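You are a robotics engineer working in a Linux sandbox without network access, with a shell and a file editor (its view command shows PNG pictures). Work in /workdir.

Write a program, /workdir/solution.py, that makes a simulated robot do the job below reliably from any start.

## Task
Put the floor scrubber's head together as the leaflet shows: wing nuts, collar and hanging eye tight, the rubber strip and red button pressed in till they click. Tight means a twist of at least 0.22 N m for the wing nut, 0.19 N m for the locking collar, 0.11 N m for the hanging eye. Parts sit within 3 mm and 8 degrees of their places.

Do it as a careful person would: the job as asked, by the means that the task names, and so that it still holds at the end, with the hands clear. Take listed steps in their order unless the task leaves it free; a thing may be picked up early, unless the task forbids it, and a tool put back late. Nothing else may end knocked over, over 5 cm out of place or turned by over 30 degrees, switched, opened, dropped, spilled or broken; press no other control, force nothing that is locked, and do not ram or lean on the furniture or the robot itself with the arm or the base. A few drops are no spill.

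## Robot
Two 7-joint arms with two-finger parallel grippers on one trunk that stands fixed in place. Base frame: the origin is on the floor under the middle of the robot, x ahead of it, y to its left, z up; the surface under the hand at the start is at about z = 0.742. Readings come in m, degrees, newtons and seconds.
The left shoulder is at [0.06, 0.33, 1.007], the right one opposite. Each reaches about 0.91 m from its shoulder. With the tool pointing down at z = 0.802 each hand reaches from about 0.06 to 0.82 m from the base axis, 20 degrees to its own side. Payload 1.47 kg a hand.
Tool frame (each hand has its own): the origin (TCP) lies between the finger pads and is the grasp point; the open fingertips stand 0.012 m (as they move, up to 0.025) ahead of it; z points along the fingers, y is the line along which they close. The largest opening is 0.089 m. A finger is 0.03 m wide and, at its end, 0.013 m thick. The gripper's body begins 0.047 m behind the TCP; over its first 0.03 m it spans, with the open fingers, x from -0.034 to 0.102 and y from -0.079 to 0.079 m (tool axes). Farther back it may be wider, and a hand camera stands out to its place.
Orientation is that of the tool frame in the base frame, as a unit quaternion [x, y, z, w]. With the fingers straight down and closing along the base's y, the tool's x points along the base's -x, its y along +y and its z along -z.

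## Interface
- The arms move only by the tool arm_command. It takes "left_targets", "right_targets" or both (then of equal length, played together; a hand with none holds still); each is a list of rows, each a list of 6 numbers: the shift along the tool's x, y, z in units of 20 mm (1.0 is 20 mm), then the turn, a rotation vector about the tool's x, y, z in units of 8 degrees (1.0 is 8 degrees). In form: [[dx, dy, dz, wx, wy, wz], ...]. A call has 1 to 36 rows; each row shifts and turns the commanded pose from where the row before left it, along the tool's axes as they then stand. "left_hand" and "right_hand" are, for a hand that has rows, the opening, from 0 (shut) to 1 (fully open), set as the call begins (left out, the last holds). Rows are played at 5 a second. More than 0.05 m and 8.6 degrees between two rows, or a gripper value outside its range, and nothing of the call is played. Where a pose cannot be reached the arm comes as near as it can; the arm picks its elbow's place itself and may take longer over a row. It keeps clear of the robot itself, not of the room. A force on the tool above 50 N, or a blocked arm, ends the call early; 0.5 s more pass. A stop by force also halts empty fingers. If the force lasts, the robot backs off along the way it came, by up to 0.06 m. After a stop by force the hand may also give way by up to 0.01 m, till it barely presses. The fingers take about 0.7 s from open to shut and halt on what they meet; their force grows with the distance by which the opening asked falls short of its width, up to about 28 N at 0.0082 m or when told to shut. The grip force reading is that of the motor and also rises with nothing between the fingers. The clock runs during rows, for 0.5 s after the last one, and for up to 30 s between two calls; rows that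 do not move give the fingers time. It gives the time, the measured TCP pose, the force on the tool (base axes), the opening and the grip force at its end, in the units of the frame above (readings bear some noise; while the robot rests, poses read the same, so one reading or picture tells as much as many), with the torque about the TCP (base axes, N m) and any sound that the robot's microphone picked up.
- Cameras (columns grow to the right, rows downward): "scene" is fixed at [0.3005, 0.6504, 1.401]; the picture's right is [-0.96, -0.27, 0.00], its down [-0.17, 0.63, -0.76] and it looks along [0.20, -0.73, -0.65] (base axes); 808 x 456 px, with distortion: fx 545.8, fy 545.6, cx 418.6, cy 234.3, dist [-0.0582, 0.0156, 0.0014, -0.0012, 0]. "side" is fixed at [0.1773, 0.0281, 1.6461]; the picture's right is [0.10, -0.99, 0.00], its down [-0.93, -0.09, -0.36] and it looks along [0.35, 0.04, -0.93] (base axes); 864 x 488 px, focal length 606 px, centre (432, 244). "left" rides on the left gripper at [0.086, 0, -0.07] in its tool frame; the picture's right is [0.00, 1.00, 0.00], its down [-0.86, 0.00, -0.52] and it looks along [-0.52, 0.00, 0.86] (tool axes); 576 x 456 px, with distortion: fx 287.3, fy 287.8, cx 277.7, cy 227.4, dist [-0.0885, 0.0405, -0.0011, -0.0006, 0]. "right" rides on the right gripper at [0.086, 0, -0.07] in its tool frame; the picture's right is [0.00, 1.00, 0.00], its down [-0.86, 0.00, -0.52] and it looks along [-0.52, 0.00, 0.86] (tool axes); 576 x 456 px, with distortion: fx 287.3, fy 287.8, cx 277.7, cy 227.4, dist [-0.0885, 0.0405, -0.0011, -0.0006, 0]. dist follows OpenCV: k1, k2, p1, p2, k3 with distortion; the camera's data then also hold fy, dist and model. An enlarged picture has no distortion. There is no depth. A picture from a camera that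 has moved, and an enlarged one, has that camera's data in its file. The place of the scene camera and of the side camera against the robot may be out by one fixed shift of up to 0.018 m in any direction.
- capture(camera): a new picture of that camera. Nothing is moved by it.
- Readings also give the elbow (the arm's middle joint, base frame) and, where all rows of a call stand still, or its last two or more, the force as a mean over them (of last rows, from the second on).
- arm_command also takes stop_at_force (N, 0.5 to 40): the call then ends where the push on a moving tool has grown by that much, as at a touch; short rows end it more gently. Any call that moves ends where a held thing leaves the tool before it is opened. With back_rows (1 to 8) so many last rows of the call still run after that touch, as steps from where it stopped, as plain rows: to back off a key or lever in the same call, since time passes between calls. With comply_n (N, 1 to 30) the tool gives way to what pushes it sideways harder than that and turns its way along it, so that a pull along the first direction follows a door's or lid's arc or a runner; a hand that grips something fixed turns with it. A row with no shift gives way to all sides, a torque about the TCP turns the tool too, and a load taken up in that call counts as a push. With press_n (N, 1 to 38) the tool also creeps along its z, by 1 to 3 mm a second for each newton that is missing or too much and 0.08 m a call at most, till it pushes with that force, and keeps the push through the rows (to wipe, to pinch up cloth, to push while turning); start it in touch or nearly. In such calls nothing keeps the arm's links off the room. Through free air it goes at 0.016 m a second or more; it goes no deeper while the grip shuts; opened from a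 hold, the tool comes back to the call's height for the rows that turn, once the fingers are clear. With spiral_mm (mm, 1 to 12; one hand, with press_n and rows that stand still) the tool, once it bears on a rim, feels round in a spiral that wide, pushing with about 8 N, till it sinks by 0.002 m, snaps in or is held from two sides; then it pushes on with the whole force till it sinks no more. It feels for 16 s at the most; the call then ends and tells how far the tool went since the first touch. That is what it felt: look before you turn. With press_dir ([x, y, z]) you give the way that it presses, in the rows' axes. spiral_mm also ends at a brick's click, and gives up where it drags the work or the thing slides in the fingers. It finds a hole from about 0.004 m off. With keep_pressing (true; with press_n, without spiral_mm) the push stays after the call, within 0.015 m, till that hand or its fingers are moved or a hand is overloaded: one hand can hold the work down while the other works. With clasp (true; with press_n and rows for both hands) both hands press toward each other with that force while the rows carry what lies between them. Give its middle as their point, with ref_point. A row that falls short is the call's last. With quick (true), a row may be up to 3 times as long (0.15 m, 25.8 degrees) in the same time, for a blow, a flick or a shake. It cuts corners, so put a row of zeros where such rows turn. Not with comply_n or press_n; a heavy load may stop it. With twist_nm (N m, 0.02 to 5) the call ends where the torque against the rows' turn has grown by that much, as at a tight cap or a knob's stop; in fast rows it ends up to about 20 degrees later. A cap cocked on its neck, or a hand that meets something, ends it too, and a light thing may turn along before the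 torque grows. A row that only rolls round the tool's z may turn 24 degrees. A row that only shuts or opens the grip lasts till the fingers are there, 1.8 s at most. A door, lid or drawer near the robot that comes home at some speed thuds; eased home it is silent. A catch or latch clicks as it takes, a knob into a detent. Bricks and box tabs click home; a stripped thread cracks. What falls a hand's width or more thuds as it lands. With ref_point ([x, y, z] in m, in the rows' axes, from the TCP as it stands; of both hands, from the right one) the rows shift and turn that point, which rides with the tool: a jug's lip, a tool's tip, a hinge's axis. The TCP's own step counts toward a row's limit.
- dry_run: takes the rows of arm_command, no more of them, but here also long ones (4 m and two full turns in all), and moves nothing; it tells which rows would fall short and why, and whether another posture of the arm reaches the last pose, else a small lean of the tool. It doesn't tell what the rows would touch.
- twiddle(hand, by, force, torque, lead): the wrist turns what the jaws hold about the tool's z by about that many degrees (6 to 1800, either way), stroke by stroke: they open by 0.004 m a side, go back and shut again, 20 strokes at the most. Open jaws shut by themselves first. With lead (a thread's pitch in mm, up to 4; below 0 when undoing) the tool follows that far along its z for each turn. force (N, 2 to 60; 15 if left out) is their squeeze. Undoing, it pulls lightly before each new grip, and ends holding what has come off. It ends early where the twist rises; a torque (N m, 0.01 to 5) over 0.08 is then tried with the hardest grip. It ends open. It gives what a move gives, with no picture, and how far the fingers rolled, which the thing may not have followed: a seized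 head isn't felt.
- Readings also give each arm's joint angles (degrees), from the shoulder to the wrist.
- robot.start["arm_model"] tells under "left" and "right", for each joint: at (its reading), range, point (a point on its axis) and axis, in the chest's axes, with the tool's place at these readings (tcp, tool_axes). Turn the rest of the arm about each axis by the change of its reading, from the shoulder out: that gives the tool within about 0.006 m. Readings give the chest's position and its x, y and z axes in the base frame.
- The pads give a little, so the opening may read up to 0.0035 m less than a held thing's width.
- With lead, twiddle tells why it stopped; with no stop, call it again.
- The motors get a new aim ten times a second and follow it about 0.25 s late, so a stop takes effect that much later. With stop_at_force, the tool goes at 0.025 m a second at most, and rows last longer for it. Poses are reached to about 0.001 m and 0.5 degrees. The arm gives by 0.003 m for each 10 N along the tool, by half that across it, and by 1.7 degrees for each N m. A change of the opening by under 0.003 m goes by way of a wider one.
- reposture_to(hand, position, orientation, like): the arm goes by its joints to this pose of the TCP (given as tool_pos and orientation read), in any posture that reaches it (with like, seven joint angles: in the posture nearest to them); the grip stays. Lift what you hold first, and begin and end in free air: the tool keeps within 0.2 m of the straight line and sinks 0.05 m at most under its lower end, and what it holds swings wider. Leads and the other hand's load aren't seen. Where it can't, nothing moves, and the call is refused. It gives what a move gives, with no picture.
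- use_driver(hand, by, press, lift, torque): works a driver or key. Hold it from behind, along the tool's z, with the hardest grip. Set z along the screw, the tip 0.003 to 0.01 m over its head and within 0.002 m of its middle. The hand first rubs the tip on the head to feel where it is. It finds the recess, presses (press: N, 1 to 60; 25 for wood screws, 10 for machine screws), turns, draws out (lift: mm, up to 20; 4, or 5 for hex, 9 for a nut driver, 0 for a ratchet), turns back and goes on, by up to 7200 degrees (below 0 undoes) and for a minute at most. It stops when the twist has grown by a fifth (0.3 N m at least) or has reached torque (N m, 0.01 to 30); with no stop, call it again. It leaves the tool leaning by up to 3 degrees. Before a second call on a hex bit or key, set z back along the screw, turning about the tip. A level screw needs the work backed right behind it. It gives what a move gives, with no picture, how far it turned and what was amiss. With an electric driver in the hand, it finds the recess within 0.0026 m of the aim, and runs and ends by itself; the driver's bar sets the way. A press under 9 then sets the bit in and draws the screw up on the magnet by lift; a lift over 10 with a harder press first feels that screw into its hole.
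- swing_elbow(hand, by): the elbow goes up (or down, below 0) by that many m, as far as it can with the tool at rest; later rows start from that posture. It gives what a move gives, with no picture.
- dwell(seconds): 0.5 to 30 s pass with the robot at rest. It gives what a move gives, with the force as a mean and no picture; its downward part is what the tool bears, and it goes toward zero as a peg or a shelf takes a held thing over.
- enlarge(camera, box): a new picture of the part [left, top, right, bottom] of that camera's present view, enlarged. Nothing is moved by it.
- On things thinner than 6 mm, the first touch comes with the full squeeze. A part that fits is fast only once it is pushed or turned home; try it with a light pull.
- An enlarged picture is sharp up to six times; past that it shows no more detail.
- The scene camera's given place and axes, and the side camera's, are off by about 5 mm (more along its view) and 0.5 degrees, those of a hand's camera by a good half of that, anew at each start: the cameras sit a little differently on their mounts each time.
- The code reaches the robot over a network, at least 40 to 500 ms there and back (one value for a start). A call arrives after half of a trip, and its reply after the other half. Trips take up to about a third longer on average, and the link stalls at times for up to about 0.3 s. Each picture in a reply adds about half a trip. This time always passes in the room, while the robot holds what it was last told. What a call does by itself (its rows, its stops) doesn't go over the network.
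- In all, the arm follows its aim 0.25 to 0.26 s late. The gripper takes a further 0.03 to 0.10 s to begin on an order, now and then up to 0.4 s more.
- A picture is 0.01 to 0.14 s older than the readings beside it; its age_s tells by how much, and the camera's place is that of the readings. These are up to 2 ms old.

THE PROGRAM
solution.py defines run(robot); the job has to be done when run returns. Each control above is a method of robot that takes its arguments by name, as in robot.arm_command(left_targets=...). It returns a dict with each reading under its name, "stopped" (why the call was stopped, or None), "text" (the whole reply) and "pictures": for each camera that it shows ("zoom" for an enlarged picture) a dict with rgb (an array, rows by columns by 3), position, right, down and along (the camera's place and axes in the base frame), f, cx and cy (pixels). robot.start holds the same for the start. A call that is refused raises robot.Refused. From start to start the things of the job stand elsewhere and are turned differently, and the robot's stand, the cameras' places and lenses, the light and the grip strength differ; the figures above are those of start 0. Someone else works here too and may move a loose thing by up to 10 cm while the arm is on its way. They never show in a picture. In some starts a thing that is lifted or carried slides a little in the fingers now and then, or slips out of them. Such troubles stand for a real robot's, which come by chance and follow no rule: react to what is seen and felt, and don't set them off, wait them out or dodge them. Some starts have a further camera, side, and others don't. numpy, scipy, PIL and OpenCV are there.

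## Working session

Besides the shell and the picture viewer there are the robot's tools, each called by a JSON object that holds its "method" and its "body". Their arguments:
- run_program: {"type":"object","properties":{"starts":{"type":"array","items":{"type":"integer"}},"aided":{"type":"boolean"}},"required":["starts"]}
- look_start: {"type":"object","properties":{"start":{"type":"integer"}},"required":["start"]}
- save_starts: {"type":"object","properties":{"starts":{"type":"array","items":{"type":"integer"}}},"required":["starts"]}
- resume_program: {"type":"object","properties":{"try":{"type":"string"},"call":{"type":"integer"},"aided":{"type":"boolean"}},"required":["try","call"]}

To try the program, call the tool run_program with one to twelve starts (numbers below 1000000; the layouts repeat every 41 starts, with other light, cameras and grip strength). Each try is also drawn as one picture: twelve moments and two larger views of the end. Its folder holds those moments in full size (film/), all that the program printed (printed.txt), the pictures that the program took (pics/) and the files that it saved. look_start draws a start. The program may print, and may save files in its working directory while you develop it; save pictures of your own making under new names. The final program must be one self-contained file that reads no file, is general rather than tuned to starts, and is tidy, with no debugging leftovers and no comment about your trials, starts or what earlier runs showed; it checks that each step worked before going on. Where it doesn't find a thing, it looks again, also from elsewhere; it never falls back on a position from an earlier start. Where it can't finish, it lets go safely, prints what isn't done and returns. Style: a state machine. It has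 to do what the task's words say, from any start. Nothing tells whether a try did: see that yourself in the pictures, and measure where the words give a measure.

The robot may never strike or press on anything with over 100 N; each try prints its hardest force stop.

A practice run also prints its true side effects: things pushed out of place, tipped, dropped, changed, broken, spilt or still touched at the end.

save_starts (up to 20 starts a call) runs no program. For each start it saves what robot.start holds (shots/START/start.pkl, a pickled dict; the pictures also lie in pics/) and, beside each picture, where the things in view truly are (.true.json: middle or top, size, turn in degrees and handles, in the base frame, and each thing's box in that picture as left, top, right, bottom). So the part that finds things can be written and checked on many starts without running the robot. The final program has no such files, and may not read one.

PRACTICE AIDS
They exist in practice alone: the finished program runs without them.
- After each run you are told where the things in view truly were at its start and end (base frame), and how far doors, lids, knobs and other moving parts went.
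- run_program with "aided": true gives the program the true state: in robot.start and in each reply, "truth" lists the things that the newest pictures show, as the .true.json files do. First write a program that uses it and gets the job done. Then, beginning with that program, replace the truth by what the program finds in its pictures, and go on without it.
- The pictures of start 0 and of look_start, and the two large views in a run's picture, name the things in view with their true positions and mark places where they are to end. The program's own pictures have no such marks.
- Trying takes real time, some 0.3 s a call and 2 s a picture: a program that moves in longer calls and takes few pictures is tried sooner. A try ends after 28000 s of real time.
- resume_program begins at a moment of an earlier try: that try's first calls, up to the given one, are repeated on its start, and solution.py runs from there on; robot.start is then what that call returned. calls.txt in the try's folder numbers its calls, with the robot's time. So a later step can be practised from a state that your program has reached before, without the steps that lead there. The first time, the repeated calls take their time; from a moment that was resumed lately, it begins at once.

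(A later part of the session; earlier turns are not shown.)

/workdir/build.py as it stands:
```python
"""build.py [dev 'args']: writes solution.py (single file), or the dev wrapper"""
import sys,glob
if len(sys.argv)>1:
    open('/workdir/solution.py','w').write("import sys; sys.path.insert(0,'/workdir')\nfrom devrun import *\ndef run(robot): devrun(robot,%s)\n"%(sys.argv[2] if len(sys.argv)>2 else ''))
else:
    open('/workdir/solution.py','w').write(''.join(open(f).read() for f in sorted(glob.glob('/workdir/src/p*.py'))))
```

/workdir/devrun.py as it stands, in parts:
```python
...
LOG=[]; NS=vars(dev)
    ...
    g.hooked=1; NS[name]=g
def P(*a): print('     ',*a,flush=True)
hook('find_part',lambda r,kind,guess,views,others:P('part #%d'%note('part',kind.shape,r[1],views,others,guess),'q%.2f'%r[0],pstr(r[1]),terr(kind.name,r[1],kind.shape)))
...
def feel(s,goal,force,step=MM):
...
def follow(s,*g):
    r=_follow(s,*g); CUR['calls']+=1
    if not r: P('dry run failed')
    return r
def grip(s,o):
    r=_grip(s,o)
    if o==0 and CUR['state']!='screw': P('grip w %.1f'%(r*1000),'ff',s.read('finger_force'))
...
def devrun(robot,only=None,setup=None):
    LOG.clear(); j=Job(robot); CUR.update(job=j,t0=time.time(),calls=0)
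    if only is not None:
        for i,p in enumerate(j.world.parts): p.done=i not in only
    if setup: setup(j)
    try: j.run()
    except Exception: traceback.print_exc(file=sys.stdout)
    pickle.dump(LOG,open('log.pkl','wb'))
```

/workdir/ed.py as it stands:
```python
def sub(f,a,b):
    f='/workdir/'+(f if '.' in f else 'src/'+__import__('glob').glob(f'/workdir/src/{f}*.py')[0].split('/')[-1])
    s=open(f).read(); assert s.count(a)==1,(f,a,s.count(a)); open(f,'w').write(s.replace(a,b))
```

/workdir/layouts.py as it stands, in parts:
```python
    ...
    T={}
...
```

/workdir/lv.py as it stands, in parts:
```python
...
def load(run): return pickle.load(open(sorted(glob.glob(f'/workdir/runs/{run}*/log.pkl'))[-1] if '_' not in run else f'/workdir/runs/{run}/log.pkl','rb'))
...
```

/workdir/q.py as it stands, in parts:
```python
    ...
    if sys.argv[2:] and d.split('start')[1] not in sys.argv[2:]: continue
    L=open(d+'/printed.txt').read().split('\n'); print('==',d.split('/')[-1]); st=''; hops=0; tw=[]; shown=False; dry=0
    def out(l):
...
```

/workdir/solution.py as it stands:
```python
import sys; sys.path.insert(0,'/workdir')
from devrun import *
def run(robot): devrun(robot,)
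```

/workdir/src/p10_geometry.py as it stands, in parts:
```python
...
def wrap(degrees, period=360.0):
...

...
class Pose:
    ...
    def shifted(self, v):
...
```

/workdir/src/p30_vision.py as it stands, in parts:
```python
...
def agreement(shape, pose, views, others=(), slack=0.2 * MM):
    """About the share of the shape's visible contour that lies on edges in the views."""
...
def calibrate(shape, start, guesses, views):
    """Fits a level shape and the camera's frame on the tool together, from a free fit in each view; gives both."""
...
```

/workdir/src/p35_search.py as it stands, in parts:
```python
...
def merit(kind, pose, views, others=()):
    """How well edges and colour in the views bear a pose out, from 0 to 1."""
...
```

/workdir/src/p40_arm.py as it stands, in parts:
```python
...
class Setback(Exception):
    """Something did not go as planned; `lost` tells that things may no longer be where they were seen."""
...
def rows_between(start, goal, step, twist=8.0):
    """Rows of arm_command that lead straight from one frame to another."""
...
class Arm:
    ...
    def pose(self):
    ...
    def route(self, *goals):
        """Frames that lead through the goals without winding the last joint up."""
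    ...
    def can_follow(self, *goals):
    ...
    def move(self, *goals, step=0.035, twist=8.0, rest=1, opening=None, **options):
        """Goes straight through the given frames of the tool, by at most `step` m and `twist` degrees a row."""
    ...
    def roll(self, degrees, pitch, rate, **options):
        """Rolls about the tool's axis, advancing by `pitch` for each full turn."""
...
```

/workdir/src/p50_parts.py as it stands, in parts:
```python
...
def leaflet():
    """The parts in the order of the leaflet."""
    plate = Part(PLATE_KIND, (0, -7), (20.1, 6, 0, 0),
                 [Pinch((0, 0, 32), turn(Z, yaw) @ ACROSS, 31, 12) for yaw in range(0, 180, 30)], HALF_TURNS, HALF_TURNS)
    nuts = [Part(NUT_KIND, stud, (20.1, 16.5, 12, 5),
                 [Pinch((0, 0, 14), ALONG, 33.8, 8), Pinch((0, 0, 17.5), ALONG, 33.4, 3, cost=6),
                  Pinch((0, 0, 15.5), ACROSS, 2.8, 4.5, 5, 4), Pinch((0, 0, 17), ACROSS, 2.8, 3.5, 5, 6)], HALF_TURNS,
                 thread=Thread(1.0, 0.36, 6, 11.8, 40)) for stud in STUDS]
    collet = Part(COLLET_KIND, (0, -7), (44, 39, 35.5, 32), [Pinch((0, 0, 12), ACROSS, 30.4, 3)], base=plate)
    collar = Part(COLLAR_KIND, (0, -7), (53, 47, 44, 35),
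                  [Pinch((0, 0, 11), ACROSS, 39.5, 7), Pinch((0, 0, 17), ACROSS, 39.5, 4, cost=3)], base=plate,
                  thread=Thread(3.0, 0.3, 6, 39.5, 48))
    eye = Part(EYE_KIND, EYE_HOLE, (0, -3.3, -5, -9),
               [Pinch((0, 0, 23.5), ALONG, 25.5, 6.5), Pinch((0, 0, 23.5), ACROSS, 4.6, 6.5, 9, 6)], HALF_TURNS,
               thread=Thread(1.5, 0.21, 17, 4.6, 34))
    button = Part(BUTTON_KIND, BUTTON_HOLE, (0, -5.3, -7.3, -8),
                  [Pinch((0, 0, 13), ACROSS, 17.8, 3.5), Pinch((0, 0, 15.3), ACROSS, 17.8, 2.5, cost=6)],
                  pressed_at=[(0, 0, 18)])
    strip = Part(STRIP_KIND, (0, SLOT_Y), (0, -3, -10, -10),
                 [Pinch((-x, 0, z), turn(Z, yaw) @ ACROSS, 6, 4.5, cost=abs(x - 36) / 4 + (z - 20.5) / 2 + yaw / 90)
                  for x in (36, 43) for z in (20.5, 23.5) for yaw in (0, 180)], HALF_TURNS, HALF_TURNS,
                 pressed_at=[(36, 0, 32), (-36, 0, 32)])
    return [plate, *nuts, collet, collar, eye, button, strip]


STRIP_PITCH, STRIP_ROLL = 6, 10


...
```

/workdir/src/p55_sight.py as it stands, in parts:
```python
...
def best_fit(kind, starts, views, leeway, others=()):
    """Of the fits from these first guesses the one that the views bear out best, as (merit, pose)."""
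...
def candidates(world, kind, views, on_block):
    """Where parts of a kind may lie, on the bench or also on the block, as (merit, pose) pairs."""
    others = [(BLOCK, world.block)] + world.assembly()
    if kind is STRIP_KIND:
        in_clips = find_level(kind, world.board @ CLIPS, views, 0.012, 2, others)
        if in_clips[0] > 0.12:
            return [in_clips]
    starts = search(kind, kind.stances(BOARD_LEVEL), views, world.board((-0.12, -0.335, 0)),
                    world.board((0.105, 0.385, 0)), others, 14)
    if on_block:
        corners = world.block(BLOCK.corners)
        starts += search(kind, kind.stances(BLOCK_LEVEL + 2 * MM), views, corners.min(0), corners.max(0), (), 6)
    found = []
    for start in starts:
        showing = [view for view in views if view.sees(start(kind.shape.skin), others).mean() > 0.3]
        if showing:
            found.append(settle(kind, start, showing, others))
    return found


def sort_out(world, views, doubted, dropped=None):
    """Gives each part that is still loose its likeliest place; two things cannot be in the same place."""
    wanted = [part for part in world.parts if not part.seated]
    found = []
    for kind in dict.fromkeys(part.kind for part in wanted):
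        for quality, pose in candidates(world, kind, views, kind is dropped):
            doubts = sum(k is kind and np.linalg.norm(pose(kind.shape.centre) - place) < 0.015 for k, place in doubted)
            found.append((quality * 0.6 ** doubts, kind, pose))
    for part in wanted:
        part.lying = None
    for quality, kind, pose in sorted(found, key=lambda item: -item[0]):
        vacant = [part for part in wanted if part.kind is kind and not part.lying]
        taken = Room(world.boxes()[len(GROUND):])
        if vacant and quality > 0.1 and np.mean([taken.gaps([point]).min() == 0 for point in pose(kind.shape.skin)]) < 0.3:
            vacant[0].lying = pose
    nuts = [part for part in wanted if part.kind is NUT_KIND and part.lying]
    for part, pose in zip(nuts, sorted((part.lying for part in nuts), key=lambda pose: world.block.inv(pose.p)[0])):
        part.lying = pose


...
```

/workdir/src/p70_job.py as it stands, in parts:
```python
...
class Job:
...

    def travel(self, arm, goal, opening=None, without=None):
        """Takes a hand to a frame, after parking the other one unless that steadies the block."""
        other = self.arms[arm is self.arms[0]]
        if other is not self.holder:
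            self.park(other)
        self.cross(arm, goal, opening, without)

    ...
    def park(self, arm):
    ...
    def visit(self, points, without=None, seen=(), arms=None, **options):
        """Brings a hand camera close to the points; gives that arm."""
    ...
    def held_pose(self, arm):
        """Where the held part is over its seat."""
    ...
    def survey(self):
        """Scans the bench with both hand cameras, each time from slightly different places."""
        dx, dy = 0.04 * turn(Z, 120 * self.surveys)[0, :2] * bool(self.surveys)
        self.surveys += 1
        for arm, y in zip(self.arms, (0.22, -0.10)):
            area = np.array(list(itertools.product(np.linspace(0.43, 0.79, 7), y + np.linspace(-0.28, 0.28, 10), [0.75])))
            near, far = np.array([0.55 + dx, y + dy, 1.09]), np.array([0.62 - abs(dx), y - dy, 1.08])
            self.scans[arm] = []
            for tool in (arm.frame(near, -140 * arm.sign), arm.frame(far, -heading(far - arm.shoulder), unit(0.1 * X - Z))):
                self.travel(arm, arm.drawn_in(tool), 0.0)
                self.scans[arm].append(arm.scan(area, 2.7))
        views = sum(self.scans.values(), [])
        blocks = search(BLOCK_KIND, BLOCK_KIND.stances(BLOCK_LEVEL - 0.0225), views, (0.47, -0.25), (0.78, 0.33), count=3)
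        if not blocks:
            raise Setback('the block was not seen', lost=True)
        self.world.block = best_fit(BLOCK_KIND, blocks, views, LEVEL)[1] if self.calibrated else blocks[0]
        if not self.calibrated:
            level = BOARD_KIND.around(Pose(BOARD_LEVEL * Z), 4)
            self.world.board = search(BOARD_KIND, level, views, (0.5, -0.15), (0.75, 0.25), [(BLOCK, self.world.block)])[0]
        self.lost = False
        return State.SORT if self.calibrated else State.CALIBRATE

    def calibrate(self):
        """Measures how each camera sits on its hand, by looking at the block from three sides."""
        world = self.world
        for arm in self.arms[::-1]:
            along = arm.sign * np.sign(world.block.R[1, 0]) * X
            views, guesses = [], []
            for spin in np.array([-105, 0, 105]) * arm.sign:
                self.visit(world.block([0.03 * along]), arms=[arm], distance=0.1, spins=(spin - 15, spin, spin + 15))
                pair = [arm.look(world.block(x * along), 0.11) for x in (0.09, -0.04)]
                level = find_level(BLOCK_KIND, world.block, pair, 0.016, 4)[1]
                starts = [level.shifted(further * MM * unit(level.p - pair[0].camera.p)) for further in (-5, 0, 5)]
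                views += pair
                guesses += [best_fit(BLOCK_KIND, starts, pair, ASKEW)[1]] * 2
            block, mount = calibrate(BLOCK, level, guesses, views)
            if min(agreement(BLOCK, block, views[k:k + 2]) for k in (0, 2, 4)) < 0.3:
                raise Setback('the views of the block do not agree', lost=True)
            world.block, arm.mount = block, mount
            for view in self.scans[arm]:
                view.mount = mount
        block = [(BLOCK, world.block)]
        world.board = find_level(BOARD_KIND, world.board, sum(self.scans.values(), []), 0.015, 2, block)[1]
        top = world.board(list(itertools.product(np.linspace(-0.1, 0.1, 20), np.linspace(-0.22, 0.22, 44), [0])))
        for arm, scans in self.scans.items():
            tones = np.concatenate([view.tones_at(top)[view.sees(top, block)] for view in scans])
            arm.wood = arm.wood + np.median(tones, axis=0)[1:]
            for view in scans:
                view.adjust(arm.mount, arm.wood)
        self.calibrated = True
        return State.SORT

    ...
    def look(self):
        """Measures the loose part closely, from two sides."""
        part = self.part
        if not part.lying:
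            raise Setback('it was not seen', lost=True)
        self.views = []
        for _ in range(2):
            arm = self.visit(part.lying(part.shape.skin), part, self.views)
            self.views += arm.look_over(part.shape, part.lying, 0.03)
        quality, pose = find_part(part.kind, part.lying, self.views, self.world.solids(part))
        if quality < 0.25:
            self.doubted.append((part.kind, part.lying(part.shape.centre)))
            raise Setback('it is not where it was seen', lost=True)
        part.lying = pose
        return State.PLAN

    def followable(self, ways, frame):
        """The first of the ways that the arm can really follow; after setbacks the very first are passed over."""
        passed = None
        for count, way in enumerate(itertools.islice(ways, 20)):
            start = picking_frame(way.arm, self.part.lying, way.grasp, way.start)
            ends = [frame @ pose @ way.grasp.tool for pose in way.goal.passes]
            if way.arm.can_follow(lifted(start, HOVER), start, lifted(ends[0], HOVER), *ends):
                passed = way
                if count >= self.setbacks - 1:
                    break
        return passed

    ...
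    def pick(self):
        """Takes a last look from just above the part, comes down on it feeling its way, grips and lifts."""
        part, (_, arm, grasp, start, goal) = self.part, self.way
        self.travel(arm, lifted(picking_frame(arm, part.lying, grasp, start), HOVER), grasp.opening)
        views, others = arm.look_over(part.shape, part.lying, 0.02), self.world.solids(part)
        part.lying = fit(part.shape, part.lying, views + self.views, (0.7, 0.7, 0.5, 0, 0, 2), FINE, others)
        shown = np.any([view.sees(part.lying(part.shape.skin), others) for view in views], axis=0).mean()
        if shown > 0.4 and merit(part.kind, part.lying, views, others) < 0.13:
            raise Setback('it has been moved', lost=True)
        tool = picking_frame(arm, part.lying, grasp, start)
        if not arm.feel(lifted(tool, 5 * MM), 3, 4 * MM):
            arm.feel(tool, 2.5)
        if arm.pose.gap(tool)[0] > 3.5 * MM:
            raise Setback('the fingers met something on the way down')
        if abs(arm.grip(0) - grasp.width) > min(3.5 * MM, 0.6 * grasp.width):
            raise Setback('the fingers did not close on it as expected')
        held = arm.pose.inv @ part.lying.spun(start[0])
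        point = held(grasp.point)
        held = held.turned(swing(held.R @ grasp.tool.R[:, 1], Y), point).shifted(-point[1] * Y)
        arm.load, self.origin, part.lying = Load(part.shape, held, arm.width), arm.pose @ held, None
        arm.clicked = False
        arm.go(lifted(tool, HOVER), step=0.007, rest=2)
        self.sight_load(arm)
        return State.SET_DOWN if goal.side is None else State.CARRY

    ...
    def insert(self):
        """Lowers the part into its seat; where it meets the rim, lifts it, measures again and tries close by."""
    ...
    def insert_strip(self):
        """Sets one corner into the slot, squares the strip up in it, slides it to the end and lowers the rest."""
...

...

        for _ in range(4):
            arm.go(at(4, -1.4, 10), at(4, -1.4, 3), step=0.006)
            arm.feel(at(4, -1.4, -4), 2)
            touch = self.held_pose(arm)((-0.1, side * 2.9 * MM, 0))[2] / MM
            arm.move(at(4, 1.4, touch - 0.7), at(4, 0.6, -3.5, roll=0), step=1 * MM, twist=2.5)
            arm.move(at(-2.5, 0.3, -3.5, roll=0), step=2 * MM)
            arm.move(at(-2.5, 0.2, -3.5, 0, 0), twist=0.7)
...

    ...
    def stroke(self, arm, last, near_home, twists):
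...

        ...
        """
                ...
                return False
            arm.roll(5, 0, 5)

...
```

```bash
cd /workdir && cat > /tmp/e3.py <<'EOF'
import sys; sys.path.insert(0,'/workdir')
from ed import sub
sub('p70','''            views, guesses = [], []
            for spin in np.array([-105, 0, 105]) * arm.sign:
                self.visit(world.block([0.03 * along]), arms=[arm], distance=0.1, spins=(spin - 15, spin, spin + 15))
''','''            views, guesses, merits = [], [], []
            for spin in np.array([-105, 0, 105]) * arm.sign + wrap(20 * self.setbacks, 50):
                self.visit(world.block([0.03 * along]), arms=[arm], distance=0.1, spins=(spin - 15, spin, spin + 15))
''')
sub('p70','''                views += pair
                guesses += [best_fit(BLOCK_KIND, starts, pair, ASKEW)[1]] * 2
            block, mount = calibrate(BLOCK, level, guesses, views)
            if min(agreement(BLOCK, block, views[k:k + 2]) for k in (0, 2, 4)) < 0.3:
''','''                quality, guess = best_fit(BLOCK_KIND, starts, pair, ASKEW)
                views, guesses, merits = views + pair, guesses + [guess] * 2, merits + [quality]
            block, mount = calibrate(BLOCK, level, guesses, views)
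            if min(*merits, merit(BLOCK_KIND, block, views)) < 0.5 - 0.04 * self.setbacks:
''')
# survey around the board
sub('p70','''        self.surveys += 1
        for arm, y in zip(self.arms, (0.22, -0.10)):
''','''        middle = self.world.board.p[1] if self.calibrated else 0.06
        self.surveys += 1
        for arm in self.arms:
            y = middle + 0.16 * arm.sign
''')
sub('p55','world.board((-0.12, -0.335, 0))','world.board((-0.12, -0.36, 0))')
sub('p55','''            found.append((quality * 0.6 ** doubts, kind, pose))
''','''            if quality > 0.1:
                found.append((quality * 0.6 ** doubts, kind, pose))
''')
sub('p55','''        if vacant and quality > 0.1 and np.mean(''','''        if vacant and np.mean(''')
sub('p55','''    for quality, kind, pose in sorted(found''','''    for _, kind, pose in sorted(found''')
# doubts
sub('p70','''        if quality < 0.25:
            self.doubted.append((part.kind, part.lying(part.shape.centre)))
            raise Setback('it is not where it was seen', lost=True)
''','''        if quality < (0.18 if part.shape is STRIP else 0.28):
            raise self.doubt('it is not where it was seen')
''')
sub('p70','''    def followable(self''','''    def doubt(self, reason):
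        """The setback for a part that is not where it was thought to lie; that place counts for less from now on."""
        self.doubted.append((self.part.kind, self.part.lying(self.part.shape.centre)))
        return Setback(reason, lost=True)

    def followable(self''')
sub('p70','''            raise Setback('the fingers did not close on it as expected')
        held =''','''            raise self.doubt('the fingers did not close on it as expected')
        held =''')
sub('p70','''            if way.arm.can_follow(''','''            self.park(self.other(way.arm))
            if way.arm.can_follow(''')
sub('p70','''        other = self.arms[arm is self.arms[0]]
        if other is not self.holder:
            self.park(other)
''','''        if self.other(arm) is not self.holder:
            self.park(self.other(arm))
''')
sub('p70','''    def travel(self, arm''','''    def other(self, arm):
        return self.arms[arm is self.arms[0]]

    def travel(self, arm''')
# twist steps
sub('p70','''            arm.roll(5, 0, 5)''','''            arm.roll(2.5 if twists[-1] > 0.6 * thread.twist else 5, 0, 5)''')
sub('p50','Thread(1.5, 0.21,','Thread(1.5, 0.19,')
# strip touch
sub('p70','''            arm.go(at(4, -1.4, 10), at(4, -1.4, 3), step=0.006)
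            arm.feel(at(4, -1.4, -4), 2)
            touch = self.held_pose(arm)((-0.1, side * 2.9 * MM, 0))[2] / MM
            arm.move(at(4, 1.4, touch - 0.7), at(4, 0.6, -3.5, roll=0), step=1 * MM, twist=2.5)
''','''            arm.go(at(4, -1.4, 10), at(4, -1.4, 5), step=0.006)
            if arm.feel(at(4, -1.4, -6), 2):
                error = self.held_pose(arm)((-0.1, side * 2.9 * MM, 0))[2] - STRIP_TOUCH * MM
                arm.load = arm.load._replace(pose=arm.pose.inv @ (arm.pose @ arm.load.pose).shifted(-error * Z))
            arm.move(at(4, 1.4, STRIP_TOUCH - 0.7), at(4, 0.6, -3.5, roll=0), step=1 * MM, twist=2.5)
''')
sub('p50','''STRIP_PITCH, STRIP_ROLL = 6, 10
''','''# The strip goes in tipped by these angles; its leading corner is that far down when its foot meets the slot's rim.
STRIP_PITCH, STRIP_ROLL, STRIP_TOUCH = 6, 10, -1.0
''')
sub('devrun.py','''def P(*a): print('     ',*a,flush=True)''','''OUT=[sys.stdout]
def print(*a,flush=False,file=None):
    import builtins; builtins.print(*a,file=OUT[0],flush=True)
    if a and not a[0].startswith((' ','[')): builtins.print(*a)
NS['print']=print
def P(*a): print('     ',*a,flush=True)''')
sub('devrun.py','''    LOG.clear(); j=Job(robot);''','''    OUT[0]=open('dev.txt','w'); LOG.clear(); j=Job(robot);''')
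sub('devrun.py','''    except Exception: traceback.print_exc(file=sys.stdout)''','''    except Exception: print(traceback.format_exc())''')
sub('devrun.py','''    if not r: P('dry run failed')''','''    if not r:
        fr=s.route(*g); rows=[row for a,b in zip((s.aim,*fr),fr) for row in rows_between(a,b,1.0,90)]
        P('dry run failed',s.side,len(rows),s.robot.dry_run(**{f'{s.side}_targets':rows})['text'][:400].replace('\\n',' '))''')
sub('q.py',"open(d+'/printed.txt')","open((glob.glob(d+'/dev.txt')+[d+'/printed.txt'])[0])")
EOF
python /tmp/e3.py; grep -h -A3 "INSERT_STRIP" runs/02[0-8]_start*/printed.txt | grep "feel 2" | cut -c1-170; grep -h -B1 -A8 "INSERT_STRIP" runs/028_start{1,5,21}/printed.txt | cut -c1-170
```

```text
      feel 2 TOUCH off [-0.14 -0.98  3.09] F [-0.5 -0.7 -0.1] held [ 2.18 -1.21  9.77] yaw -0.0 tilt 11.5
      feel 2 TOUCH off [-0.39 -0.11  4.73] F [ 1.   0.9 -0.2] held [ 3.34 -1.01 11.7 ] yaw -0.0 tilt 11.7
      feel 2 TOUCH off [-0.14  0.29  6.7 ] F [-0.2 -0.3  0.7] held [ 3.63 -1.29 13.6 ] yaw 0.1 tilt 11.8
      feel 2 TOUCH off [-0.54  0.44  4.1 ] F [-0.2 -0.2 -0.3] held [ 3.9  -0.99 11.13] yaw -0.2 tilt 11.7
      hand #103 q0.37 d[ 1.89  0.09 -2.33] r[1.25 2.68 0.38] err[-0.39 -1.97  2.09] tt3
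[2051s real 2076 sim 1641 c983] INSERT_STRIP rubber strip
      feel 2 TOUCH off [-0.39 -0.11  4.73] F [ 1.   0.9 -0.2] held [ 3.34 -1.01 11.7 ] yaw -0.0 tilt 11.7
      !! left arm_command  ['heard: snap']
      feel 7 free off [ 0.49 -0.82  3.4 ] F [-2.2  1.2  4.1] held [-3.41 -0.19 -8.14] yaw -0.1 tilt 0.2
[2077s real 2094 sim 1658 c991] CHECK rubber strip
      BLOCK #104 q0.45 moved [1.9  0.49] -0.21
      BLOCK #105 q0.62 moved [-0.53 -0.56] 0.08
      seated #106 q0.37 [ -0.3    0.45 -10.74] yaw -179.9 tilt 1.5 err[ 0.19  0.24 -0.75] tt0
[2088s real 2104 sim 1666 c999] CHOOSE rubber strip
--
      hand #92 q0.39 d[ 0.02 -0.01  0.05] r[-0.09  0.01 -0.03] err[ 0.14 -0.35  2.31] tt1
[1139s real 1396 sim 1118 c649] INSERT_STRIP rubber strip
      feel 2 TOUCH off [-0.54  0.44  4.1 ] F [-0.2 -0.2 -0.3] held [ 3.9  -0.99 11.13] yaw -0.2 tilt 11.7
      !! left arm_command  ['heard: snap']
      feel 7 free off [ 0.51 -0.7   3.46] F [-0.1 -1.8  3.8] held [-3.04  0.01 -7.86] yaw 0.3 tilt 0.3
[1159s real 1412 sim 1133 c657] CHECK rubber strip
      BLOCK #93 q0.44 moved [3.24 0.54] -0.04
      BLOCK #94 q0.46 moved [-0.71 -0.82] 0.17
      seated #95 q0.33 [ 0.04  0.14 -8.44] yaw -180.0 tilt 1.1 err[-0.52  0.5   1.55] tt0
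[1168s real 1420 sim 1139 c665] CHOOSE rubber strip
--
      hand #126 q0.36 d[ 0.03 -0.03  0.33] r[ 0.82 -0.55 -0.01] err[-0.28 -0.45  2.7 ] tt2
[1811s real 1981 sim 1519 c929] INSERT_STRIP rubber strip
      feel 2 TOUCH off [-0.14  0.29  6.7 ] F [-0.2 -0.3  0.7] held [ 3.63 -1.29 13.6 ] yaw 0.1 tilt 11.8
      !! left arm_command stopped in row 9 (left hand): the force on the tool changed by as much as was asked; the commanded pose now lies on the row's line, as far along
      feel 7 TOUCH off [-0.55 -0.81  4.89] F [-1.1  0.5  0.7] held [-3.53  0.58 -6.8 ] yaw -0.1 tilt 0.3
[1833s real 2002 sim 1539 c937] CHECK rubber strip
      BLOCK #127 q0.53 moved [ 2.27 -1.02] -0.31
      BLOCK #128 q0.53 moved [-0.03  0.35] -0.07
      seated #129 q0.48 [ -0.13   0.   -10.33] yaw -179.8 tilt 0.7 err[ 0.37 -0.01 -0.33] tt0
[1842s real 2012 sim 1546 c945] CHOOSE rubber strip
```

```bash
cd /workdir && cat > /tmp/e4.py <<'EOF'
import sys; sys.path.insert(0,'/workdir')
from ed import sub
sub('p70','''        part.fast = arm.clicked
''','''        part.clicked = part.fast = part.engaged = arm.clicked and bool(part.pressed_at)
''')
sub('p70','''        if height > part.home + 1.8 * MM:''','''        if height > part.home + (3.5 if part.clicked else 1.8) * MM:''')
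sub('p70','''            if arm.clicked:
                break
        part.fast = True
''','''            if arm.clicked:
                part.clicked = True
                break
        part.fast = True
''')
sub('p50','self.engaged = self.fast = self.done = False','self.engaged = self.clicked = self.fast = self.done = False')
EOF
python /tmp/e4.py; python -c "import devrun" && python build.py dev && timeout 900 python tplan.py 7 2>&1 | tail -12
```

```text
7 pla:l-0 nut:l-0[l5] nut:l7/u9/w3[r5] col:l3/u5[l5] eye:l-0 but:T l21/l-8/u-12 str:l9/u-5
```

{"method": "run_program", "body": {"starts": [26,29,7,4], "aided": true}}

```text
start 26: the program ran to its end; ended at 1517 s after 848 calls; force stops 0; side effects: none; picture: runs/029_start26/film.png
truly, at the start (base frame, m): scrubber block middle [0.599, 0.09, 0.78], turned -85.0 degrees; socket plate middle [0.512, 0.186, 0.766], turned -86.0 degrees; collet middle [0.482, 0.069, 0.755], turned 120.0 degrees; wing nut middle [0.601, 0.258, 0.754], turned -29.0 degrees; wing nut middle [0.617, -0.105, 0.754], turned 119.0 degrees; locking collar middle [0.537, 0.309, 0.755], turned -179.0 degrees; rubber strip middle [0.66, 0.14, 0.76], turned -90.0 degrees; colour button middle [0.627, -0.151, 0.753], turned -52.0 degrees; hanging eye middle [0.491, -0.129, 0.763], turned 24.0 degrees; rail post middle [0.415, -0.238, 0.827], turned -90.0 degrees; rail post middle [0.415, -0.298, 0.827], turned -90.0 degrees; short peg middle [0.325, -0.238, 0.782], turned -90.0 degrees; short peg middle [0.325, -0.295, 0.782], turned -90.0 degrees; short peg middle [0.26, -0.238, 0.782], turned -90.0 degrees; new washer middle [0.525, 0.38, 0.757], turned -90.0 degrees; short peg middle [0.26, -0.295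, 0.782], turned -90.0 degrees
truly, at the end (base frame, m): scrubber block middle [0.602, 0.08, 0.78], turned -88.0 degrees; socket plate middle [0.595, 0.079, 0.818], turned -88.0 degrees; collet middle [0.595, 0.08, 0.838], turned 92.0 degrees; wing nut middle [0.593, 0.14, 0.811], turned 126.0 degrees; wing nut middle [0.597, 0.02, 0.811], turned 96.0 degrees; locking collar middle [0.595, 0.079, 0.842], turned 43.0 degrees; rubber strip middle [0.623, 0.081, 0.802], turned 92.0 degrees; colour button middle [0.599, -0.038, 0.797], turned 36.0 degrees; hanging eye middle [0.591, 0.198, 0.805], turned 1.0 degrees; cross handle middle [0.562, 0.515, 0.888], turned -90.0 degrees; chrome shroud middle [0.562, 0.515, 0.855], turned -90.0 degrees; brass headgear middle [0.562, 0.515, 0.863], turned -90.0 degrees; plate drainer leaflet middle [0.689, -0.5, 0.873], turned -90.0 degrees; tap stand middle [0.56, 0.515, 0.793], turned -90.0 degrees; cloth rail middle [0.48, -0.5, 0.759], turned -90.0 degrees; spare tap leaflet middle [0.786, 0.515, 0.873], turned -90.0 degrees
socket plate, look: it is not where it was seen
wing nut, screw: the fingers did not close on it as expected
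rubber strip, insert_strip: it does not go in
rubber strip, recover: the left hand has no clear way
The scrubber head is put together.

start 29: the program ran to its end; ended at 1323 s after 558 calls; force stops 0; side effects: none; picture: runs/029_start29/film.png
truly, at the start (base frame, m): scrubber block middle [0.643, 0.049, 0.78], turned -94.0 degrees; socket plate middle [0.56, 0.119, 0.766], turned -87.0 degrees; collet middle [0.687, 0.239, 0.755], turned 124.0 degrees; wing nut middle [0.55, 0.24, 0.751], turned 160.0 degrees; wing nut middle [0.549, -0.238, 0.746], turned 34.0 degrees; locking collar middle [0.543, -0.006, 0.755], turned 33.0 degrees; rubber strip middle [0.71, 0.09, 0.76], turned -90.0 degrees; colour button middle [0.59, -0.152, 0.753], turned 167.0 degrees; hanging eye middle [0.64, -0.139, 0.763], turned 36.0 degrees; rail post middle [0.465, -0.288, 0.827], turned -90.0 degrees; short peg middle [0.375, -0.288, 0.782], turned -90.0 degrees; rail post middle [0.465, -0.348, 0.827], turned -90.0 degrees; short peg middle [0.31, -0.288, 0.782], turned -90.0 degrees; short peg middle [0.375, -0.345, 0.782], turned -90.0 degrees; short peg middle [0.31, -0.345, 0.782], turned -90.0 degrees; new washer middle [0.575, 0.33, 0.757], turned -90.0 degrees
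truly, at the end (base frame, m): scrubber block middle [0.643, 0.05, 0.78], turned -95.0 degrees; socket plate middle [0.636, 0.05, 0.818], turned -95.0 degrees; collet middle [0.687, 0.239, 0.755], turned 124.0 degrees; wing nut middle [0.641, 0.11, 0.811], turned -44.0 degrees; wing nut middle [0.549, -0.238, 0.746], turned 34.0 degrees; locking collar middle [0.543, -0.006, 0.755], turned 33.0 degrees; rubber strip middle [0.71, 0.09, 0.76], turned -90.0 degrees; colour button middle [0.59, -0.152, 0.753], turned 167.0 degrees; hanging eye middle [0.64, -0.139, 0.763], turned 36.0 degrees; cross handle middle [0.612, 0.465, 0.888], turned -90.0 degrees; chrome shroud middle [0.612, 0.465, 0.855], turned -90.0 degrees; brass headgear middle [0.612, 0.465, 0.863], turned -90.0 degrees; tap stand middle [0.61, 0.465, 0.793], turned -90.0 degrees; plate drainer leaflet middle [0.739, -0.55, 0.873], turned -90.0 degrees; cloth rail middle [0.53, -0.55, 0.759], turned -90.0 degrees; rail post middle [0.465, -0.348, 0.827], turned -90.0 degrees
socket plate, calibrate: the views of the block do not agree
wing nut, plan: no hand can take it as it lies
wing nut, look: it is not where it was seen
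wing nut, look: it is not where it was seen
wing nut, plan: no hand can take it as it lies
wing nut, look: it is not where it was seen
wing nut, plan: no hand can take it as it lies
wing nut, plan: no hand can take it as it lies
wing nut, look: it is not where it was seen
wing nut, plan: no hand can take it as it lies
wing nut, plan: no hand can take it as it lies
Not done: wing nut, collet, locking collar, hanging eye, red button, rubber strip

start 7: the program ran to its end; ended at 1238 s after 705 calls; force stops 0; side effects: none; picture: runs/029_start7/film.png
truly, at the start (base frame, m): scrubber block middle [0.601, 0.054, 0.78], turned -90.0 degrees; socket plate middle [0.512, 0.18, 0.766], turned -90.0 degrees; collet middle [0.563, -0.178, 0.753], turned 110.0 degrees; wing nut middle [0.56, 0.335, 0.754], turned 7.0 degrees; wing nut middle [0.533, -0.046, 0.754], turned 33.0 degrees; locking collar middle [0.62, 0.235, 0.755], turned 92.0 degrees; rubber strip middle [0.66, 0.14, 0.76], turned -90.0 degrees; colour button middle [0.518, -0.11, 0.752], turned 7.0 degrees; hanging eye middle [0.459, 0.117, 0.759], turned 35.0 degrees; rail post middle [0.415, -0.238, 0.827], turned -90.0 degrees; rail post middle [0.415, -0.298, 0.827], turned -90.0 degrees; short peg middle [0.325, -0.238, 0.782], turned -90.0 degrees; short peg middle [0.325, -0.295, 0.782], turned -90.0 degrees; new washer middle [0.525, 0.38, 0.757], turned -90.0 degrees; cross handle middle [0.562, 0.515, 0.888], turned -90.0 degrees; chrome shroud middle [0.562, 0.515, 0.855], turned -90.0 degrees
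truly, at the end (base frame, m): scrubber block middle [0.58, 0.059, 0.78], turned -90.0 degrees; socket plate middle [0.573, 0.058, 0.818], turned -90.0 degrees; collet middle [0.573, 0.058, 0.838], turned -30.0 degrees; wing nut middle [0.573, 0.119, 0.811], turned -55.0 degrees; wing nut middle [0.573, -0.001, 0.811], turned 48.0 degrees; locking collar middle [0.573, 0.058, 0.842], turned 156.0 degrees; rubber strip middle [0.601, 0.059, 0.802], turned 90.0 degrees; colour button middle [0.573, -0.059, 0.797], turned 10.0 degrees; hanging eye middle [0.573, 0.177, 0.805], turned 0.0 degrees; cross handle middle [0.562, 0.515, 0.888], turned -90.0 degrees; chrome shroud middle [0.562, 0.515, 0.855], turned -90.0 degrees; brass headgear middle [0.562, 0.515, 0.863], turned -90.0 degrees; plate drainer leaflet middle [0.689, -0.5, 0.873], turned -90.0 degrees; tap stand middle [0.56, 0.515, 0.793], turned -90.0 degrees; cloth rail middle [0.48, -0.5, 0.759], turned -90.0 degrees; spare tap leaflet middle [0.786, 0.515, 0.873], turned -90.0 degrees
red button, pick: the fingers met something on the way down
rubber strip, check: the block is not where it was
The scrubber head is put together.

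start 4: the program ran to its end; ended at 1988 s after 1020 calls; force stops 0; side effects: none; picture: runs/029_start4/film.png
truly, at the start (base frame, m): scrubber block middle [0.684, 0.034, 0.78], turned 86.0 degrees; socket plate middle [0.598, 0.098, 0.766], turned -91.0 degrees; collet middle [0.662, -0.174, 0.755], turned -177.0 degrees; wing nut middle [0.73, 0.288, 0.754], turned -46.0 degrees; wing nut middle [0.747, -0.107, 0.754], turned -88.0 degrees; locking collar middle [0.588, -0.034, 0.755], turned -36.0 degrees; rubber strip middle [0.76, 0.09, 0.76], turned -90.0 degrees; colour button middle [0.706, -0.15, 0.753], turned 51.0 degrees; hanging eye middle [0.588, -0.153, 0.763], turned 113.0 degrees; rail post middle [0.515, -0.288, 0.827], turned -90.0 degrees; rail post middle [0.515, -0.348, 0.827], turned -90.0 degrees; short peg middle [0.425, -0.288, 0.782], turned -90.0 degrees; short peg middle [0.425, -0.345, 0.782], turned -90.0 degrees; short peg middle [0.36, -0.288, 0.782], turned -90.0 degrees; short peg middle [0.36, -0.345, 0.782], turned -90.0 degrees; cloth rail middle [0.58, -0.55, 0.759], turned -90.0 degrees
truly, at the end (base frame, m): scrubber block middle [0.686, 0.033, 0.78], turned 86.0 degrees; socket plate middle [0.693, 0.033, 0.818], turned -94.0 degrees; collet middle [0.693, 0.033, 0.838], turned -154.0 degrees; wing nut middle [0.697, 0.093, 0.811], turned -172.0 degrees; wing nut middle [0.688, -0.027, 0.811], turned -135.0 degrees; locking collar middle [0.693, 0.033, 0.842], turned -54.0 degrees; rubber strip middle [0.665, 0.035, 0.802], turned -94.0 degrees; colour button middle [0.701, 0.15, 0.797], turned 3.0 degrees; hanging eye middle [0.684, -0.085, 0.805], turned 86.0 degrees; cross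 handle middle [0.662, 0.465, 0.888], turned -90.0 degrees; chrome shroud middle [0.662, 0.465, 0.855], turned -90.0 degrees; cloth rail middle [0.58, -0.55, 0.759], turned -90.0 degrees; rail post middle [0.515, -0.348, 0.827], turned -90.0 degrees; tap stand middle [0.66, 0.465, 0.793], turned -90.0 degrees; drainer frame middle [0.425, -0.55, 0.76], turned -90.0 degrees; plate drainer leaflet middle [0.789, -0.55, 0.873], turned -90.0 degrees
socket plate, carry: the block is not where it was
socket plate, carry: the block is not where it was
wing nut, look: it is not where it was seen
wing nut, carry: the block is not where it was
rubber strip, insert_strip: the left hand fell short
rubber strip, insert_strip: the left hand fell short
rubber strip, look: it is not where it was seen
The scrubber head is put together.
```

```bash
cd /workdir; python q.py 029 29 4 | cut -c1-200
```

```text
== 029_start4
[215s c65] CARRY socket plate
    BLOCK #12 q0.27 moved [0.07 0.55] -0.01
    left j [ 18.2 56.9 15.8 47.2 -13.2 77.4 -64.2] p [692.2 32.4 875.5] aimgap 0.9 F [-0.3 -0.3 -0.3]
    right j [-19.2 10.9 -1.7 91.6 0.2 77.4 -0.3] p [ 559.8 -520.3 1040. ] aimgap 0.3 F [-0.6 -0.8 -0.8]
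    >>> socket plate, carry: the block is not where it was
[223s c69] RECOVER socket plate
[385s c118] CARRY socket plate
    BLOCK #16 q0.26 moved [-1.14 0.33] 0.47
    left j [ 15.4 58.5 23. 45.3 -19.3 79.5 -62.6] p [692.9 34.3 878.2] aimgap 1.1 F [-0.1 0.6 0.5]
    right j [-12.8 10.8 -9. 91.8 2. 77.5 -1.1] p [ 559.1 -518.8 1040.2] aimgap 0.9 F [-0.4 0.1 0. ]
    >>> socket plate, carry: the block is not where it was
[394s c122] RECOVER socket plate
[444s c153] SORT socket plate
    wing nut [559.65 239.74 747.54] yaw 37.3 tilt 105.5 err[-164.66 -55.74 -9.07] tt0
[632s c220] SCREW wing nut
    twists 11: [0.297, 0.353, 0.323, 0.403]
[896s c316] LOOK wing nut
    part #37 q0.23 [562.24 232.58 752.32] yaw 138.6 tilt 102.3 err[-161.64 -48.12 -3.76] tt0
    left j [-16.9 23.2 27.8 116.4 -15.2 43.9 -95.8] p [570. 244.4 815.9] aimgap 0.5 F [ 0.2 0.2 -0.4]
    right j [-23.4 11.1 2.7 91.4 -0.3 77.6 0.1] p [ 559.6 -520.2 1038.7] aimgap 0.2 F [ 0.4 -0.1 0.3]
    >>> wing nut, look: it is not where it was seen
[916s c321] RECOVER wing nut
[977s c351] SORT wing nut
    hanging eye [ 590.24 -153.72 740.51] yaw 113.2 tilt 0.0 err[ 2.24 -0.72 -4.42] tt0
[1090s c364] CARRY wing nut
    BLOCK #41 q0.23 moved [-0.76 0.37] 0.17
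    left j [14.7 48.6 9.2 63.2 -6.8 68.7 50.8] p [695.1 95.8 863.4] aimgap 1.0 F [-0.8 -0.1 0.6]
    right j [-18.2 11. -3.1 91.7 0.6 77.3 -0.4] p [ 559.3 -521.1 1038.5] aimgap 1.2 F [-0.5 -1.1 0.3]
    >>> wing nut, carry: the block is not where it was
[1100s c368] RECOVER wing nut
[1271s c408] PICK wing nut
    hand #44 q0.50 d[-0.78 0.48 1.18] r[-0.82 0.41 0.3 ] err[ 0.28 -1.35 -0.97] tt0
[1325s c433] SCREW wing nut
    twists 13: [0.317, 0.34, 0.353, 0.437]
[1809s c598] SCREW locking collar
    twists 9: [0.223, 0.293, 0.163, 0.62]
[2143s c698] SCREW hanging eye
    twists 6: [0.17, 0.167, 0.187, 0.45]
[2396s c766] PICK red button
    right cost 11.4 w17.8 point in tool [-9. 0. 22.5] lean 24 picklean 24 spin 73 (270, 0) side 0
[2453s c791] PRESS red button
    snap
[2474s c803] LOOK rubber strip
    part #96 q0.28 [759.97 91.08 744.84] yaw 90.4 tilt 0.8 err[-0.25 1.1 0.84] tt0
[2493s c812] PICK rubber strip
    left cost 9.9 w6.0 point in tool [-5. 0. 20.17] lean 0 picklean 5 spin 106 (180, 4) side 1
    hand #97 q0.44 d[-2.27 -0.27 3.46] r[ 0.13 1.23 -0.23] err[ 0.24 -1.83 -3.77] tt3
[2510s c823] CARRY rubber strip
    hand #99 q0.39 d[0.03 0.21 0.16] r[-0.08 -0.1 -0.11] err[-0.81 1.66 -4.81] tt2
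[2532s c830] INSERT_STRIP rubber strip
    hand #100 q0.47 d[-0.97 1.12 1.27] r[-1.01 14.98 -0.89] err[ -2.24 -0.39 -14.51] tt2
    BLOCK #101 q0.51 moved [-3.6 0.28] -0.15
    hand #102 q0.12 d[ 0.02 -0.05 0.01] r[-0.4 1.14 0.06] err[ -2.82 -1.13 -15.27] tt2
    left j [ 32.5 57.2 14.2 51.9 -38.9 79.8 -44.3] p [652.3 -20.8 857.9] aimgap 6.7 F [-2.8 0.7 8.3]
    right j [-10.2 11.2 -11.9 91.2 2.1 77.9 -1.3] p [ 559.1 -520.1 1041.2] aimgap 0.8 F [-0.1 -0.1 0.5]
    >>> rubber strip, insert_strip: the left hand fell short
[2585s c847] RECOVER rubber strip
[2599s c853] LOOK rubber strip
    part #103 q0.26 [756.89 92.22 756.17] yaw 88.1 tilt 3.1 err[-0.31 2.07 5.15] tt4
[2623s c862] PICK rubber strip
    left cost 9.3 w6.0 point in tool [ 5. 0. 20.17] lean 0 picklean 6 spin -76 (180, 4) side 1
    hand #104 q0.12 d[0.01 0.09 0.12] r[ 0.14 -2.74 -0.07] err[-0.63 2.25 2.97] tt4
[2639s c873] CARRY rubber strip
    hand #106 q0.20 d[ 0.01 -0.05 0.02] r[0.07 0.11 0.02] err[-0.47 -2.91 3.05] tt5
[2657s c880] INSERT_STRIP rubber strip
    hand #107 q0.10 d[-0.01 0.17 -0.09] r[ 0.13 3.98 -0.5 ] err[-2.69 -2.61 -3.93] tt5
    hand #109 q0.13 d[-0.02 0.08 -0.1 ] r[ 0.07 9.1 -0.24] err[-2.16 -3.38 2.53] tt5
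    hand #110 q0.17 d[-0.01 -1.1 0.13] r[ -0.88 -10.01 0.42] err[-2.81 -5.57 -4.61] tt7
    hand #112 q0.12 d[0.01 0.04 0.06] r[-0.05 -0.71 0.56] err[-3.37 -5.4 -5.15] tt6
    hand #113 q0.12 d[-0.03 -0.24 0.13] r[ -0.21 -12.01 -0.26] err[ -2.56 -5.93 -11.28] tt2
    hand #115 q0.07 d[-0.04 -0.05 0.08] r[ -0.14 -12.81 0.37] err[ -3.41 -9.07 -18.49] tt2
    !! left arm_command ['left hand out of reach, approached as far as the arm can: row 4 (row 4: the arm is stretched; short by 0.003 m and 5.0 degrees)']
    left j [ 39.8 71.7 -11. 23.6 -10.7 91.8 123.2] p [659.2 -18.1 859.6] aimgap 0.0 F [ 0.3 0.2 -1. ]
    right j [-10.2 11.2 -11.8 91.2 2.1 77.9 -1.3] p [ 559.4 -520.1 1041. ] aimgap 0.5 F [-0.9 -0.4 0. ]
    >>> rubber strip, insert_strip: the left hand fell short
    3 touches
[2799s c929] RECOVER rubber strip
[2814s c935] LOOK rubber strip
    part #116 q0.16 [762.21 93.68 762.01] yaw 90.4 tilt 3.5 err[ 3.18 18.74 17.98] tt0
    left j [18.4 42.6 0.1 80. 0.2 42.4 30. ] p [728.6 106.2 849.5] aimgap 0.7 F [ 0.8 0.8 -0.3]
    right j [-10.2 11.2 -11.8 91.1 2.1 77.9 -1.3] p [ 559.5 -520. 1041. ] aimgap 0.4 F [ 0.3 -0.3 0.3]
    >>> rubber strip, look: it is not where it was seen
[2830s c943] RECOVER rubber strip
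[2881s c969] SORT rubber strip
    STRIP #117 q0.31 moved [-14.26 -1.08] 0.94
[2882s c969] LOOK rubber strip
    part #118 q0.31 [759.82 74.58 744.12] yaw 90.4 tilt 0.0 err[-0.18 -0.42 0.12] tt0
[2915s c982] PICK rubber strip
    left cost 13.3 w6.0 point in tool [ 0. 0. 20.17] lean 8 picklean 10 spin -73 (180, 4) side -1
    hand #119 q0.23 d[ 0.01 0.41 -0.03] r[-0.13 0.41 -0.14] err[ 0.14 -1.6 1.91] tt1
[2936s c993] CARRY rubber strip
    hand #121 q0.24 d[0.03 0.05 0.22] r[-0.12 -0.32 -0.06] err[-0.52 -0.64 0.56] tt2
[2953s c1000] INSERT_STRIP rubber strip
    snap
[2987s c1008] CHECK rubber strip
    BLOCK #122 q0.45 moved [3.87 0.71] 0.01
    seated #124 q0.29 [ 0.27 0.21 -8.77] yaw 179.9 tilt 1.3 err[-0.67 -0.79 1.23] tt0
[1977s real 3000 sim 2357 c1016] FINISH rubber strip
    >>> The scrubber head is put together.
== 029_start29
[48s c29] CALIBRATE socket plate
    left j [-16.2 11.4 -5.3 90.8 1.2 78.1 -0.9] p [ 560.5 520.1 1040.8] aimgap 0.6 F [0. 0. 0.2]
    right j [35.6 47.6 -6.4 59.2 5. 73.5 88.7] p [633.4 30.4 895.8] aimgap 0.3 F [-0.5 0.6 0.9]
    >>> socket plate, calibrate: the views of the block do not agree
[64s c38] RECOVER socket plate
[314s c133] CARRY wing nut
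    hand #24 q0.61 d[-1.1 0.04 2.55] r[0.75 1.73 0.25] err[-0.25 -0.12 -0.46] tt2
[345s c150] SCREW wing nut
    twists 11: [0.26, 0.33, 0.353, 0.38]
[610s c252] PLAN wing nut
    left j [-18.2 11.1 -3.1 91.3 0.7 77.7 -0.5] p [ 559.7 521.4 1039.8] aimgap 1.0 F [ 0.2 0. -0.1]
    right j [ -8. 17.7 17.8 122.4 -8.3 40.8 -70.4] p [ 546.8 -249.5 815.5] aimgap 0.5 F [ 0. 0.4 -0.7]
    >>> wing nut, plan: no hand can take it as it lies
[655s c252] RECOVER wing nut
[709s c279] SORT wing nut
    wing nut [665.68 243.49 750.62] yaw 4.5 tilt 106.1 err[ 25.4 124.15 -63.09] tt0
[754s c279] LOOK wing nut
    part #35 q0.14 [666.81 242.01 749.13] yaw 3.9 tilt 115.8 err[ 28. 123.5 -66.11] tt0
    left j [ 23.3 38. -16.7 90.1 12.3 53.6 83.8] p [664.7 223.8 818.9] aimgap 0.4 F [ 0.7 -0.6 -0.5]
    right j [-14.1 11.1 -7.6 91.4 1.8 77.6 -1.4] p [ 560. -519.4 1039.9] aimgap 0.5 F [-0.7 -0.6 -0.1]
    >>> wing nut, look: it is not where it was seen
[778s c284] RECOVER wing nut
[824s c315] SORT wing nut
    wing nut [508.22 390.85 752.5 ] yaw -54.8 tilt 113.1 err[-140.66 276.56 -62.33] tt0
[876s c315] LOOK wing nut
    part #37 q0.14 [507.76 386.93 748.49] yaw -49.0 tilt 105.5 err[-140.33 270.76 -65.11] tt0
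    left j [ -8.3 0.9 2.5 150.4 -2. 13.5 93.3] p [485.3 372.3 817.8] aimgap 0.9 F [ 0.5 -0.8 0. ]
    right j [-13.1 11.2 -8.7 91.3 1.9 77.6 -1.6] p [ 560.3 -520. 1040.1] aimgap 0.2 F [-0.1 0.4 -0.4]
    >>> wing nut, look: it is not where it was seen
[914s c320] RECOVER wing nut
[1057s c353] PLAN wing nut
    left j [-19.6 11.2 -1.4 91.1 0.4 77.8 -0.1] p [ 559.9 519.9 1039.9] aimgap 0.3 F [-0.1 0.8 -0.3]
    right j [ 16.6 18.5 -4.7 120.5 2.4 41.1 119.3] p [ 550.6 -224.9 814.5] aimgap 0.8 F [ 0.5 -0.3 -0.3]
    >>> wing nut, plan: no hand can take it as it lies
[1103s c353] RECOVER wing nut
[1193s c382] SORT wing nut
    wing nut [705.13 237.04 741.39] yaw 151.9 tilt 0.0 err[ 64.13 127.04 -59.86] tt0
[1246s c382] LOOK wing nut
    part #41 q0.18 [732.9 242.99 750.09] yaw -47.2 tilt 99.1 err[ 84.68 126.63 -62.45] tt0
    left j [15.2 43.9 -8.5 78.6 7. 58.2 56.9] p [698. 227. 819.3] aimgap 0.5 F [-0.3 -0.3 -0.5]
    right j [-13.7 10.7 -8. 91.8 1.4 77.4 -1.1] p [ 558.5 -519.8 1040.6] aimgap 0.9 F [0.9 0. 0. ]
    >>> wing nut, look: it is not where it was seen
[1275s c387] RECOVER wing nut
[1336s c418] SORT wing nut
    wing nut [ 542.74 -235.16 751.32] yaw 116.7 tilt 112.4 err[1.98 6.5 1.61] tt97
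[1398s c422] PLAN wing nut
    left j [-13.6 11.2 -8.1 91.1 1.7 77.8 -1.4] p [ 560.4 519.2 1040.9] aimgap 0.9 F [ 0.4 -0.5 0.2]
    right j [ -4.4 17.6 14.7 121.7 -6.6 41.2 -71.6] p [ 549.1 -244.8 818.3] aimgap 0.6 F [-0.6 -0.5 0. ]
    >>> wing nut, plan: no hand can take it as it lies
[1429s c422] RECOVER wing nut
[1566s c454] PLAN wing nut
    left j [-10.1 11.4 -12.2 91.2 2.5 77.7 -1.7] p [ 560.2 520.5 1039.2] aimgap 0.6 F [ 0.2 0.2 -0.3]
    right j [ 11.3 18.4 0.7 120.2 -0.5 41.4 121.4] p [ 551.7 -225.5 815.4] aimgap 0.6 F [ 0.5 -0.6 0. ]
    >>> wing nut, plan: no hand can take it as it lies
[1599s c454] RECOVER wing nut
[1676s c483] SORT wing nut
    wing nut [706.38 237.3 739.96] yaw 148.3 tilt 6.8 err[ 65.23 128.45 -61.36] tt0
[1704s c483] LOOK wing nut
    part #47 q0.18 [730.5 241.47 746.86] yaw -41.0 tilt 117.6 err[ 83.53 125.24 -68.66] tt0
    left j [14.8 45.4 -8.1 76.3 6.8 59. 87.2] p [704.1 226.2 817.4] aimgap 0.3 F [-0.3 0.1 0.3]
    right j [ -9.6 11.3 -12.7 91.3 2.6 77.5 -2.1] p [ 560.4 -520.3 1040. ] aimgap 0.3 F [0. 0.3 0.2]
    >>> wing nut, look: it is not where it was seen
[1725s c488] RECOVER wing nut
[1829s c523] PLAN wing nut
    left j [-18.4 11.1 -2.8 91.4 0.5 77.6 -0.4] p [ 559.6 520.4 1039.5] aimgap 0.5 F [ 0.3 -0.5 0.4]
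    right j [ 2.1 16.6 7.7 122.2 -3.2 41.4 -74.2] p [ 546.6 -247.7 820.3] aimgap 0.5 F [-0.3 0.7 -0.3]
    >>> wing nut, plan: no hand can take it as it lies
[1830s c523] RECOVER wing nut
[1945s c555] PLAN wing nut
    left j [-13.1 11.3 -8.6 91.2 1.6 77.8 -1.3] p [ 560.2 519.5 1039.8] aimgap 0.5 F [-0.3 -0.3 0.8]
    right j [ 1.9 16.9 7.9 122.5 -3.6 40.7 -73.8] p [ 546.1 -247.7 816.4] aimgap 0.8 F [ 0. -0.9 0.1]
    >>> wing nut, plan: no hand can take it as it lies
[1314s real 1946 sim 1109 c555] FINISH wing nut
    >>> Not done: wing nut, collet, locking collar, hanging eye, red button, rubber strip
```

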